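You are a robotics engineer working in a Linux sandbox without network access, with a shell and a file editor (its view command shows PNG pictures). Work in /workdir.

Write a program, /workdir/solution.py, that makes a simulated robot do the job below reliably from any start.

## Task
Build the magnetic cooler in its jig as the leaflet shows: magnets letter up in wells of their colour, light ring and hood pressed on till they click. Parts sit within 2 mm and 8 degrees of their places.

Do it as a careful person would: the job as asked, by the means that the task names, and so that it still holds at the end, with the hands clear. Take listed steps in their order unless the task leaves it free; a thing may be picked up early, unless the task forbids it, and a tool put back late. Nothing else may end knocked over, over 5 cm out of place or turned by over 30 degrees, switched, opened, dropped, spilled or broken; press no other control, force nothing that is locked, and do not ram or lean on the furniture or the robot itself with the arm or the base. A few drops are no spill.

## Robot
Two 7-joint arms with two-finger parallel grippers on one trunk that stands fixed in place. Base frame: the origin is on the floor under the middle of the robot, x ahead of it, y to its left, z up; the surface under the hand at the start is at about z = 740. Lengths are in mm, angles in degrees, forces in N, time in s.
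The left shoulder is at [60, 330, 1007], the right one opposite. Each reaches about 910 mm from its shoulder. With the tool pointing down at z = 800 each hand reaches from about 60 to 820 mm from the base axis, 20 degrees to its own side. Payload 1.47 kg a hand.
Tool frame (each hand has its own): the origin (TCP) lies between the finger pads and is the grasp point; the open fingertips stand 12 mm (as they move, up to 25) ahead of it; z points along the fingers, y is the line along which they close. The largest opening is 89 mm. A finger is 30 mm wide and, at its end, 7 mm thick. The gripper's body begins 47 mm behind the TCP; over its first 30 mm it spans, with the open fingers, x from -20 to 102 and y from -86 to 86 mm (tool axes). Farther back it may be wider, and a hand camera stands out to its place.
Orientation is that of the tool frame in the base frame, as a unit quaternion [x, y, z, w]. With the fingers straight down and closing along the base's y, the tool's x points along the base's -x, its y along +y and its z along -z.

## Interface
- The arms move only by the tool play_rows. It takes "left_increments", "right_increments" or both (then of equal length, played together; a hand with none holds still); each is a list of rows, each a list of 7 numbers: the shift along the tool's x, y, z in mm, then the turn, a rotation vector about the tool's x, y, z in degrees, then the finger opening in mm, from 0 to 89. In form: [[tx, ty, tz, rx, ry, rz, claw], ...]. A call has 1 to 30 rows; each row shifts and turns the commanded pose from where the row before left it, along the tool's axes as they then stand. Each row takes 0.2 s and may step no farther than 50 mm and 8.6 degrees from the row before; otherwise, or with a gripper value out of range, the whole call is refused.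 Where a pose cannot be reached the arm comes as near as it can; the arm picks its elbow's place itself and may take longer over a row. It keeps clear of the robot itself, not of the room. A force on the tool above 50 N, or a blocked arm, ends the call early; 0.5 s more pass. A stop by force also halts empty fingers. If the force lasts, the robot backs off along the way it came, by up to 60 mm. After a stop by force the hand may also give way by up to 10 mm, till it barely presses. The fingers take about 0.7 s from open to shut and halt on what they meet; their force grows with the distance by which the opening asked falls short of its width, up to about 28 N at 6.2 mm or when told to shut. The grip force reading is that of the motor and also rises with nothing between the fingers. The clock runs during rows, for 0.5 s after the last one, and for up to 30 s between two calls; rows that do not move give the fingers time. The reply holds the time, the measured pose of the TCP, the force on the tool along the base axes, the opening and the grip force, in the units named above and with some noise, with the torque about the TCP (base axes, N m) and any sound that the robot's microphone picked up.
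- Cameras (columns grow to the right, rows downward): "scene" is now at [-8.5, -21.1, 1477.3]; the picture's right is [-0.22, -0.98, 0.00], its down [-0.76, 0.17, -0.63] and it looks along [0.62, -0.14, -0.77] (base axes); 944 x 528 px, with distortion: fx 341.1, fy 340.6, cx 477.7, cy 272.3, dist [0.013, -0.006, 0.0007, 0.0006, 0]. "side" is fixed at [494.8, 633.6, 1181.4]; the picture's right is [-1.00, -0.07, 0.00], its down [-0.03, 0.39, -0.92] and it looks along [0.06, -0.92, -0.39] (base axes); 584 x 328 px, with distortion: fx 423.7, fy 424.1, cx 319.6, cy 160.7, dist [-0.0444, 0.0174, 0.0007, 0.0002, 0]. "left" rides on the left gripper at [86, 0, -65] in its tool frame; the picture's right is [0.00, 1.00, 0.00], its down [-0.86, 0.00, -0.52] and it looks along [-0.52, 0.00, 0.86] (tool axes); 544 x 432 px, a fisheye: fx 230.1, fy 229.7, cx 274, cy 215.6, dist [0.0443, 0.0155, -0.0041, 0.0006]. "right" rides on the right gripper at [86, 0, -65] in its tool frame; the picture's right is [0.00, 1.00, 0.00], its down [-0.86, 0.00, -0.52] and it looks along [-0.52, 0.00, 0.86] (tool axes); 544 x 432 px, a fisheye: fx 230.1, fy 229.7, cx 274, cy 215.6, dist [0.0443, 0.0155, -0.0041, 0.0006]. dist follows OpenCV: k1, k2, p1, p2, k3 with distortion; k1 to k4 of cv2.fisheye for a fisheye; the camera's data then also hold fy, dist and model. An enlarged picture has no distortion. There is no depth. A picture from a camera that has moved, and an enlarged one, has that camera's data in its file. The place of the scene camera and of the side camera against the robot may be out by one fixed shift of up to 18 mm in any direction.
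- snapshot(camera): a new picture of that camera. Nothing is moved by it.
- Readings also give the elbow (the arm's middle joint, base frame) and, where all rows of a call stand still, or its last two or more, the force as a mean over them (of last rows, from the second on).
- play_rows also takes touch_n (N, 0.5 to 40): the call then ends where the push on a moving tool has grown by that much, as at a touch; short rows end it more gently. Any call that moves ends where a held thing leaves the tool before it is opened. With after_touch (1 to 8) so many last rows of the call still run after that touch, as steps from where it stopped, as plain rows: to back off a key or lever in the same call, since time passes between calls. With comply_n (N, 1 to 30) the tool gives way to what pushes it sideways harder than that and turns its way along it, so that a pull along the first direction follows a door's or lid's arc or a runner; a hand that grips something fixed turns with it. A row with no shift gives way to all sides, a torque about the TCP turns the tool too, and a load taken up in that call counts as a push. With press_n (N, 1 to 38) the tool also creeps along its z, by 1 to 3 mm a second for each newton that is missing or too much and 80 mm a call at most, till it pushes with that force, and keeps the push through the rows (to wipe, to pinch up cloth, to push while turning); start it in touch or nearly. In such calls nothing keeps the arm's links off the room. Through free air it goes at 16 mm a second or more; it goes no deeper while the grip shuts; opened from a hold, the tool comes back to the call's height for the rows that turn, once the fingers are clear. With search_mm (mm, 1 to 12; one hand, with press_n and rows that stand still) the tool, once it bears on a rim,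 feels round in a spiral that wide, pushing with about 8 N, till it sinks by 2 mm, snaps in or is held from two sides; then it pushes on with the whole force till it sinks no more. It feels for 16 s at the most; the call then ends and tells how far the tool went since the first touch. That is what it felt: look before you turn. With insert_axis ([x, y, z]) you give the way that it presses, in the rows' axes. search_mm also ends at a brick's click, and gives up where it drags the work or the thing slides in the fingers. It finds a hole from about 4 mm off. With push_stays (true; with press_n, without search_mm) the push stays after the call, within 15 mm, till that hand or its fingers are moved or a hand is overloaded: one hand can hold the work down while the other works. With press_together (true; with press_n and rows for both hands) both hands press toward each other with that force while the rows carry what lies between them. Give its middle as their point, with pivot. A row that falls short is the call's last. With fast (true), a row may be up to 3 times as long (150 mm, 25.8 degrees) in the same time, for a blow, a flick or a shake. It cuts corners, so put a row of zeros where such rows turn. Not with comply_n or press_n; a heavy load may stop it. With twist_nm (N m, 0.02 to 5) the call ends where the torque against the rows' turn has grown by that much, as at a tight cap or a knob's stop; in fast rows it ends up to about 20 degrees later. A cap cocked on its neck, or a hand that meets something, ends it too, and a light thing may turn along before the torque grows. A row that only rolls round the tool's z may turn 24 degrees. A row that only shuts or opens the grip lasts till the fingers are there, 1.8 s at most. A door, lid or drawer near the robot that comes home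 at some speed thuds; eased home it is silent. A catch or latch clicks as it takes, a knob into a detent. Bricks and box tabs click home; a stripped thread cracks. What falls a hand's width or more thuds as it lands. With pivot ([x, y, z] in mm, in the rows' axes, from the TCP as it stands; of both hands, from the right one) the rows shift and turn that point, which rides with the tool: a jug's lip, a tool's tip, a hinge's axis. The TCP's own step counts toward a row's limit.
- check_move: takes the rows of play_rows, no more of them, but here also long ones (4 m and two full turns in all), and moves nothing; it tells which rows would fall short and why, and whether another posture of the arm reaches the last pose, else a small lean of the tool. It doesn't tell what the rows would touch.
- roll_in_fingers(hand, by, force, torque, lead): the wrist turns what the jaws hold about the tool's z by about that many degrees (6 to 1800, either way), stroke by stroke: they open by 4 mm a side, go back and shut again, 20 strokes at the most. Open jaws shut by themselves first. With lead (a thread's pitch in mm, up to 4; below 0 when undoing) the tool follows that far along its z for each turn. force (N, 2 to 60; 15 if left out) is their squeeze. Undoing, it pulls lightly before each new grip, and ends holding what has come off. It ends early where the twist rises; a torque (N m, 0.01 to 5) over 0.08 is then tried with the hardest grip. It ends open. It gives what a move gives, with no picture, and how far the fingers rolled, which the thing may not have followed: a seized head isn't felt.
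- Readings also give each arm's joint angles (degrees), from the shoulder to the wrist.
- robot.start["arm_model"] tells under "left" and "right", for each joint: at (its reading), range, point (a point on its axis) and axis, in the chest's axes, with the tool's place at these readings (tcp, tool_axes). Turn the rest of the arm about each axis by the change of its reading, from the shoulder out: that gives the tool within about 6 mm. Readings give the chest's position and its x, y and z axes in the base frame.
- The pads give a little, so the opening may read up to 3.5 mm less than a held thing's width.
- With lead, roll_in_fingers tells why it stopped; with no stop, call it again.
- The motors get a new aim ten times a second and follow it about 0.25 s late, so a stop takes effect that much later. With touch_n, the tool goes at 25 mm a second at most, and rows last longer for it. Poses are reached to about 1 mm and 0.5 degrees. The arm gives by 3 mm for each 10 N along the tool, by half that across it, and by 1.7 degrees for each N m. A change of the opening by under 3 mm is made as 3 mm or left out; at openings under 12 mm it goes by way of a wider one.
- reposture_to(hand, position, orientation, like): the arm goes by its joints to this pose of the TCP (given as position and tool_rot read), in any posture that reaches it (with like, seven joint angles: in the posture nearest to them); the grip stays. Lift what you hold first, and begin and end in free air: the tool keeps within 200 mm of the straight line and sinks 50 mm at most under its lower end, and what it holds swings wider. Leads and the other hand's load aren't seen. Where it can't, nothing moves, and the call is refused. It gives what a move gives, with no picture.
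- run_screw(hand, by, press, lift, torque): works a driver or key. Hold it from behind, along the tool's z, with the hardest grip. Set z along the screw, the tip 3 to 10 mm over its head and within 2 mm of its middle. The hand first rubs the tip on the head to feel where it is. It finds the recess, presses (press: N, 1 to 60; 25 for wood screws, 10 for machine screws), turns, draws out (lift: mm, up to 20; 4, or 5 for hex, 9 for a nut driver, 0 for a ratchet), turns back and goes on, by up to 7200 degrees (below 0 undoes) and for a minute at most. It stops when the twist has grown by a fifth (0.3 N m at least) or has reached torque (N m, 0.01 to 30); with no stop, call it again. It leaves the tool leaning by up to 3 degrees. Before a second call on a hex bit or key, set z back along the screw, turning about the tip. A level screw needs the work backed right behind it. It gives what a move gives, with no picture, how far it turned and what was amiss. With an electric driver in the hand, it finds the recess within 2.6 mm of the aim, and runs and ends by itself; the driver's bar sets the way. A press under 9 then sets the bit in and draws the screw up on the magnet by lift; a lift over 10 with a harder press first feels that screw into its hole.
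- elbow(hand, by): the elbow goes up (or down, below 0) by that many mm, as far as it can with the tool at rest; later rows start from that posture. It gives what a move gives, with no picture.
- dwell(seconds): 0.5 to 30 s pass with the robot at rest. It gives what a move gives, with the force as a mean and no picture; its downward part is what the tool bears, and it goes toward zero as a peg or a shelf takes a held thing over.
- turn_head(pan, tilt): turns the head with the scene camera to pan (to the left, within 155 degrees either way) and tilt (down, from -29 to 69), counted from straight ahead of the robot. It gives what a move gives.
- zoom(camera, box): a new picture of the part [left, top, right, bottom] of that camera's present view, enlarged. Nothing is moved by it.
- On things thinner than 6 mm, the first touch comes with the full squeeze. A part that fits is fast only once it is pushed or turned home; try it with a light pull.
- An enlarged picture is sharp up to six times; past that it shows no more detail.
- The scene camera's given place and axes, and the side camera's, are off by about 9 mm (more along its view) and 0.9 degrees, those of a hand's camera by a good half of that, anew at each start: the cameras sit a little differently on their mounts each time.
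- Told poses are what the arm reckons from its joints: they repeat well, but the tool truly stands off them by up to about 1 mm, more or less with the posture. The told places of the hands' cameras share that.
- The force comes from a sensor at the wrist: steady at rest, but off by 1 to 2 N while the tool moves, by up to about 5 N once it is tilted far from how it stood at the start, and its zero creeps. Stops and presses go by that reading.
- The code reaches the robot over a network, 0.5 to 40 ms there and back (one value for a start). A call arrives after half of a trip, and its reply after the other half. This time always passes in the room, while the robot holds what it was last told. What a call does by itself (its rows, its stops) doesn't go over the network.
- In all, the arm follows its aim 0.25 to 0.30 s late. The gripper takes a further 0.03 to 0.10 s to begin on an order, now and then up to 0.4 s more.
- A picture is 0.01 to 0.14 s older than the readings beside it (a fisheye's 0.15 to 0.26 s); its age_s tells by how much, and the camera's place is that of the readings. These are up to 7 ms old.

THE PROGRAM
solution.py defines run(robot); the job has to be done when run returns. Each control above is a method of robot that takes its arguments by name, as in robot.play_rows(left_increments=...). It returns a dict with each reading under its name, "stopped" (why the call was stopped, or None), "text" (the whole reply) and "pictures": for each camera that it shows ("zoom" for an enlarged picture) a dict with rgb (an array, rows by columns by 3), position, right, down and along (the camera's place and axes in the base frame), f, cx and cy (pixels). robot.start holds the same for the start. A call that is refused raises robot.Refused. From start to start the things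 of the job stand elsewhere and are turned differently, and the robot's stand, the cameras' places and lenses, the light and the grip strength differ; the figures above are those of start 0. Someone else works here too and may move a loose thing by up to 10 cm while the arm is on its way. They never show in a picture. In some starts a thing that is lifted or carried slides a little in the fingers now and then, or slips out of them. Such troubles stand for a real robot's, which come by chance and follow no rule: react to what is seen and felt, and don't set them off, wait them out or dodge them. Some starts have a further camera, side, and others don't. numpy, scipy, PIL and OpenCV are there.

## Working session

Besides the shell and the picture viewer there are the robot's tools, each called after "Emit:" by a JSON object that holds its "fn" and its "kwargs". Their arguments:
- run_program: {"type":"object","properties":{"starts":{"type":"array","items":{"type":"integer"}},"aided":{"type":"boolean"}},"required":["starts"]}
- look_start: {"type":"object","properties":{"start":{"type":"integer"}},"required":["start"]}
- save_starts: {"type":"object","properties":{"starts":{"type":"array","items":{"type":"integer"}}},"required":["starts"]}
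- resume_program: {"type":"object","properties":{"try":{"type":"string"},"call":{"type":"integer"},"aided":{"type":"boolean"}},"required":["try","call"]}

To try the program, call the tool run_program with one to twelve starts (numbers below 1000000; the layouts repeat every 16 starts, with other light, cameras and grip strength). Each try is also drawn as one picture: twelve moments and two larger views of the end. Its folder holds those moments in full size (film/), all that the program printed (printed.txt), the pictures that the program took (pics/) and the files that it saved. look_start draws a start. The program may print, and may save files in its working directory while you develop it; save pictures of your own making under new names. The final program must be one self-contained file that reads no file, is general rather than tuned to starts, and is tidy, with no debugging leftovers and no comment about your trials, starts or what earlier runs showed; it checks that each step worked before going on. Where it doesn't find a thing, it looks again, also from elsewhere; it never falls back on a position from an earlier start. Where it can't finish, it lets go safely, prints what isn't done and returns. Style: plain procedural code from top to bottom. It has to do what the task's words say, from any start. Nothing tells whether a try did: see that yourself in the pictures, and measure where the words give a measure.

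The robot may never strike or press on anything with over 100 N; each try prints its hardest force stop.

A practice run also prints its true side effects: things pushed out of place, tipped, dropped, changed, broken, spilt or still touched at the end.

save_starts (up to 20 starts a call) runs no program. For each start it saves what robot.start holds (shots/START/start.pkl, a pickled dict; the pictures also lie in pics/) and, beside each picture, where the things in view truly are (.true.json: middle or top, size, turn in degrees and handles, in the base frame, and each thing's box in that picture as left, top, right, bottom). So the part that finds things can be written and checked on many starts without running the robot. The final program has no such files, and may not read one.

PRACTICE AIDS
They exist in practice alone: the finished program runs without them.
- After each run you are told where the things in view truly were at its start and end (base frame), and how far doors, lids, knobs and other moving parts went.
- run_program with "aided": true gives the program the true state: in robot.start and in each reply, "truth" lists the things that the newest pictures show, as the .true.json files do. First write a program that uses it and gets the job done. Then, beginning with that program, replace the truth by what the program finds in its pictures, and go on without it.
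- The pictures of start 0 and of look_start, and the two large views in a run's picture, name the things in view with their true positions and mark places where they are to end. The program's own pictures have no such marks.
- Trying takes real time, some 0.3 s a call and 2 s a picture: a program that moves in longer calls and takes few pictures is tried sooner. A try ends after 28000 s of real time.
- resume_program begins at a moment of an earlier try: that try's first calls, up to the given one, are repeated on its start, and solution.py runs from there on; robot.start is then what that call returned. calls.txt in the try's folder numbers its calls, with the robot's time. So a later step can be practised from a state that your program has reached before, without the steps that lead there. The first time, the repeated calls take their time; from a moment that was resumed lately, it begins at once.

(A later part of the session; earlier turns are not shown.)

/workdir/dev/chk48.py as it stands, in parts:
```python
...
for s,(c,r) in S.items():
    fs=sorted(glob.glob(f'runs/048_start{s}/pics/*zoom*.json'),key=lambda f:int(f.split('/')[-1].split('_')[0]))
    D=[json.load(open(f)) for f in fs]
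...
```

View /tmp/a.png

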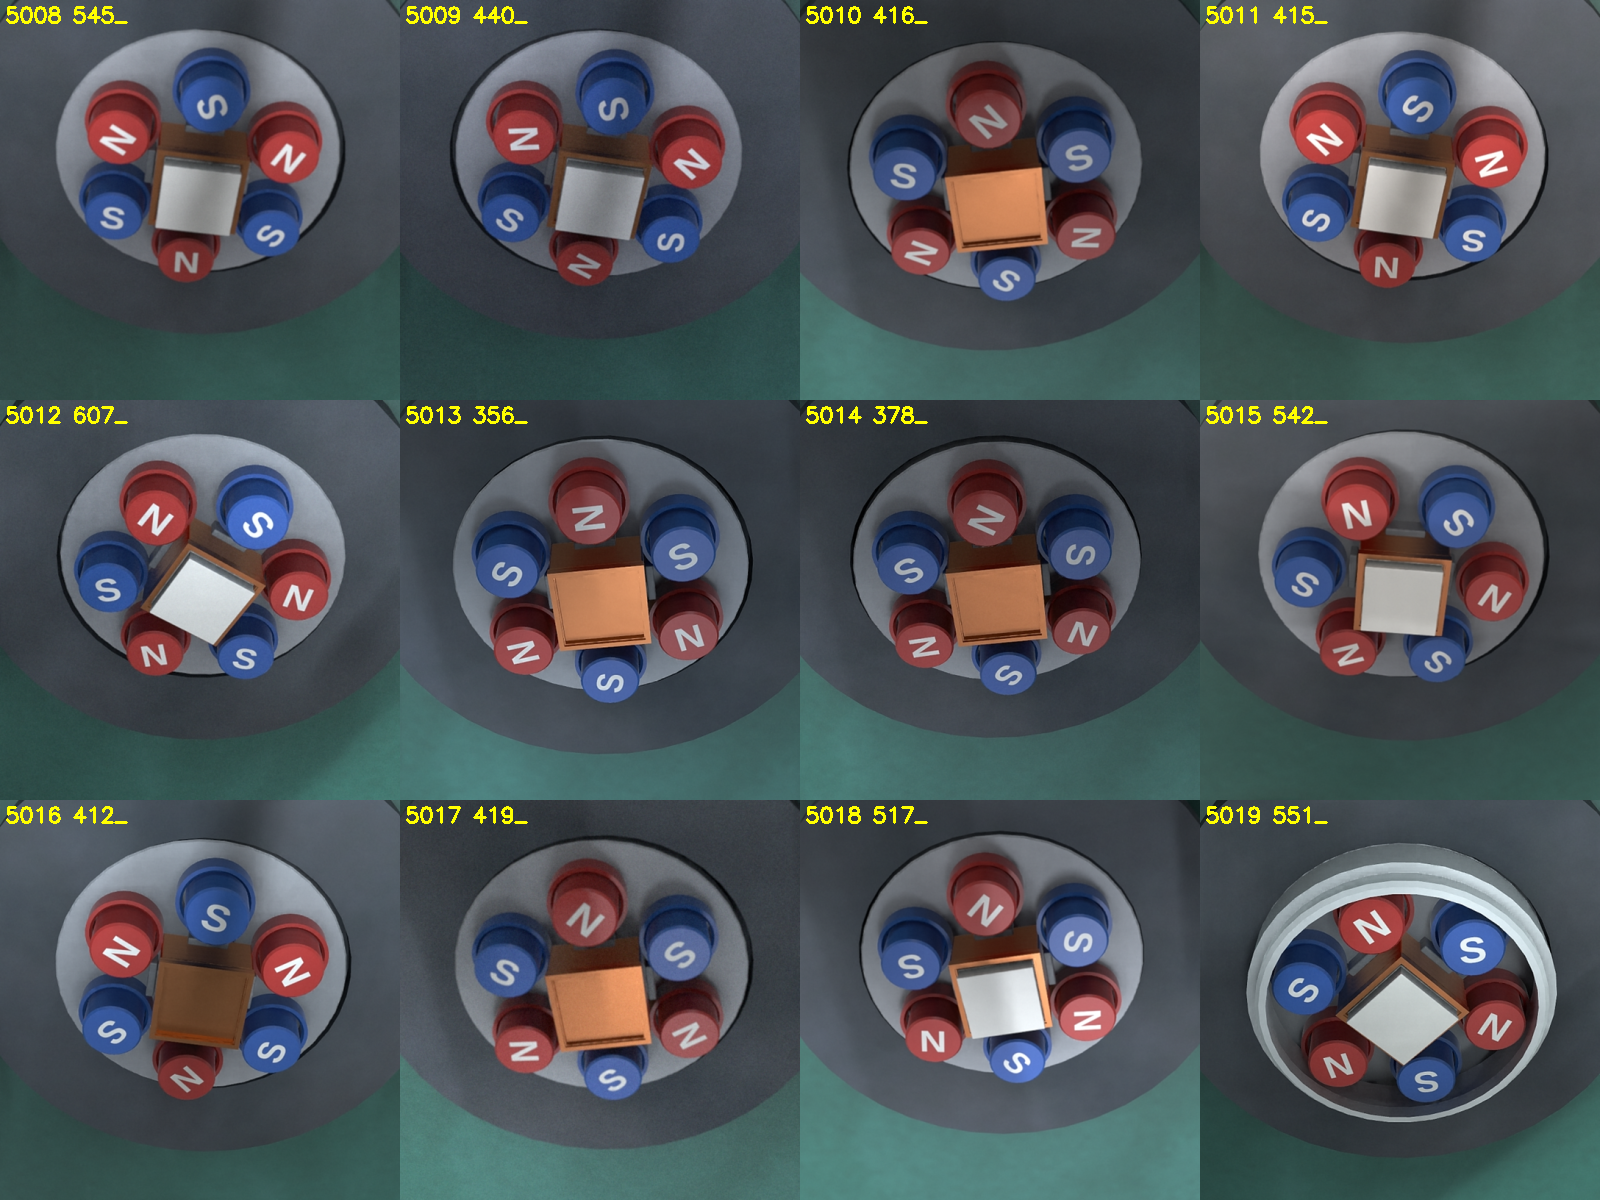

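```bash
cd /workdir && cat > dev/chk48b.py <<'E'
exec(open('dev/chk48.py').read().split('ims=[]')[0])
def load(s):
    fs=sorted(glob.glob(f'runs/048_start{s}/pics/*zoom*.json'),key=lambda f:int(f.split('/')[-1].split('_')[0]))
    return fs
def tile(s,f,n=230):
    im=cv2.resize(cv2.imread(f.replace('.json','.png')),(n,n),interpolation=cv2.INTER_AREA)
    cv2.putText(im,f'{s} {f.split("/")[-1][:3]}',(5,16),0,0.5,(0,255,255),1); return im
R={5010:112,5013:92,5014:89,5016:91,5017:98}
cv2.imwrite('/tmp/b.png',np.vstack([np.hstack([tile(s,f) for f in load(s)[i-3:i+5]]) for s,i in R.items()]))
rows=[]
for s,i in ((5009,94),(5013,91)):
    ims=[tile(s,f) for f in load(s)[i-14:i]]
    rows+=[np.hstack(ims[:7]),np.hstack(ims[7:])]
cv2.imwrite('/tmp/c.png',np.vstack(rows))
E
python3 dev/chk48b.py
```

```text
(no output)
```

View /tmp/b.png

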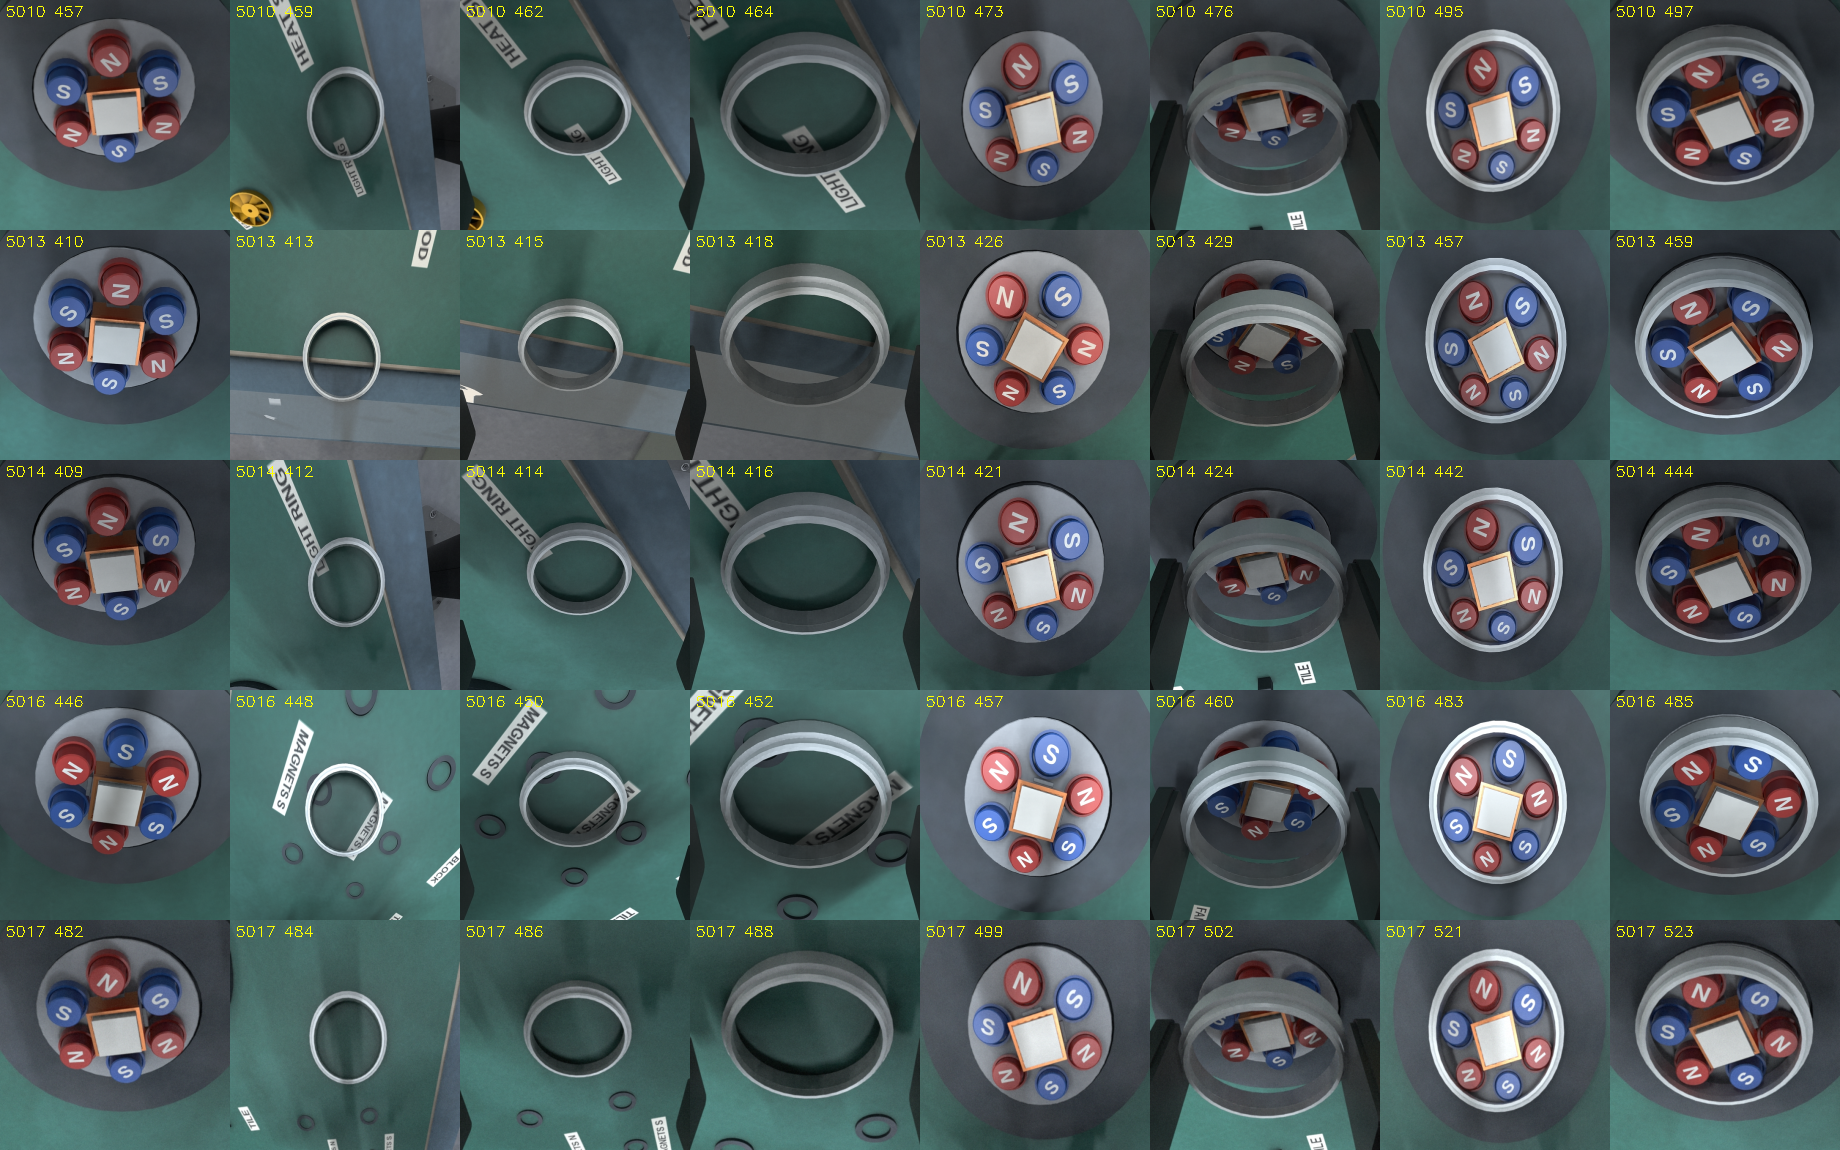

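View /tmp/c.png

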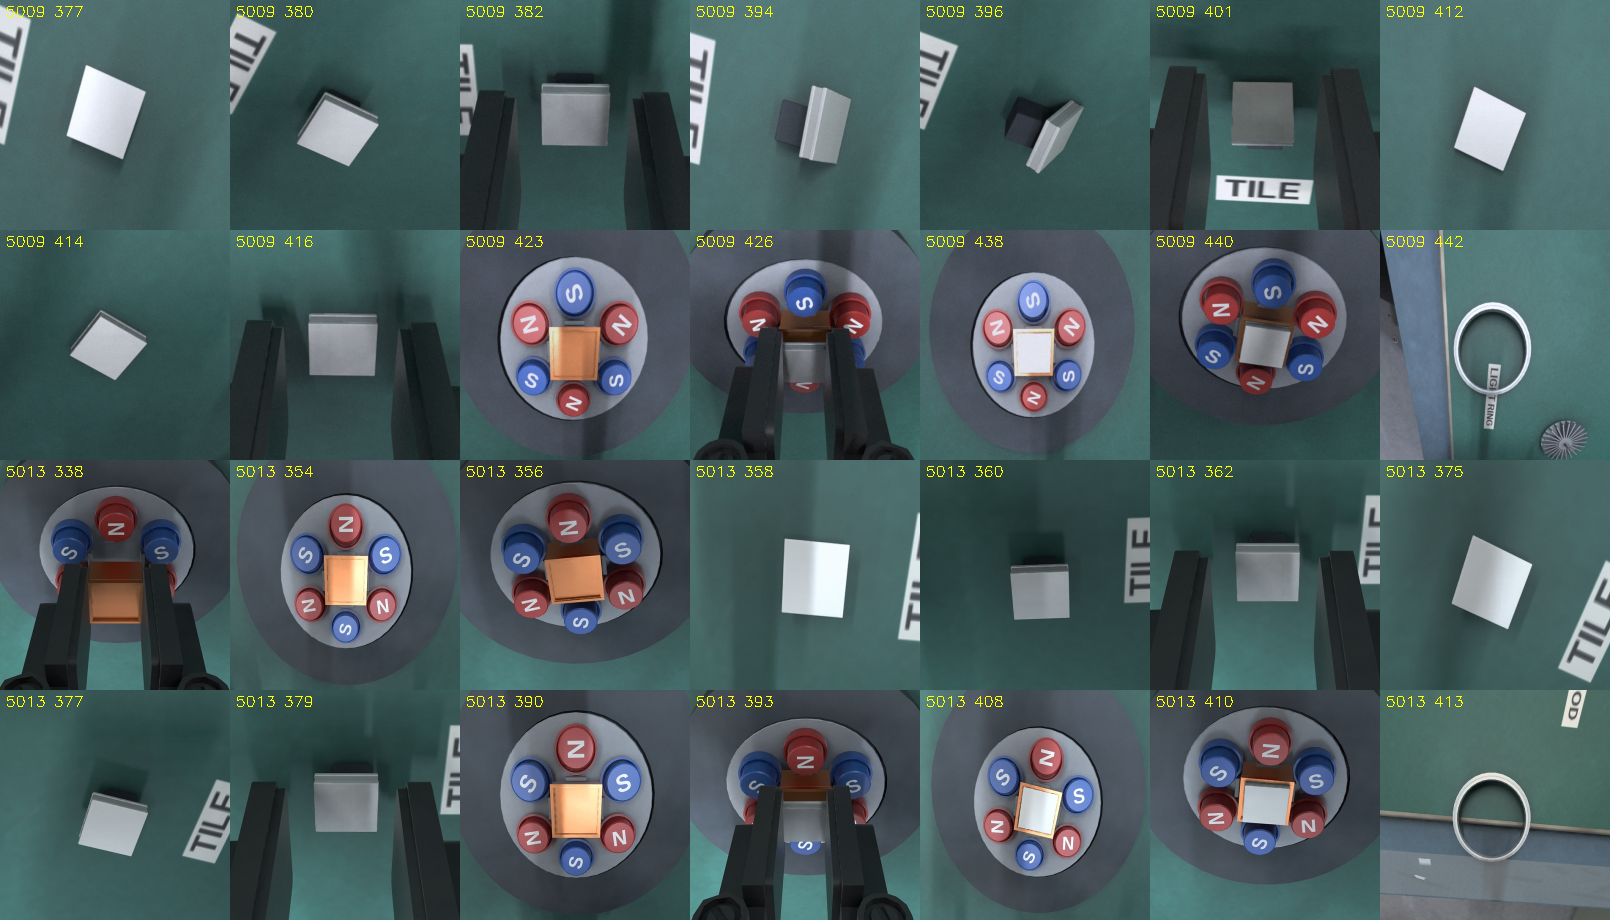

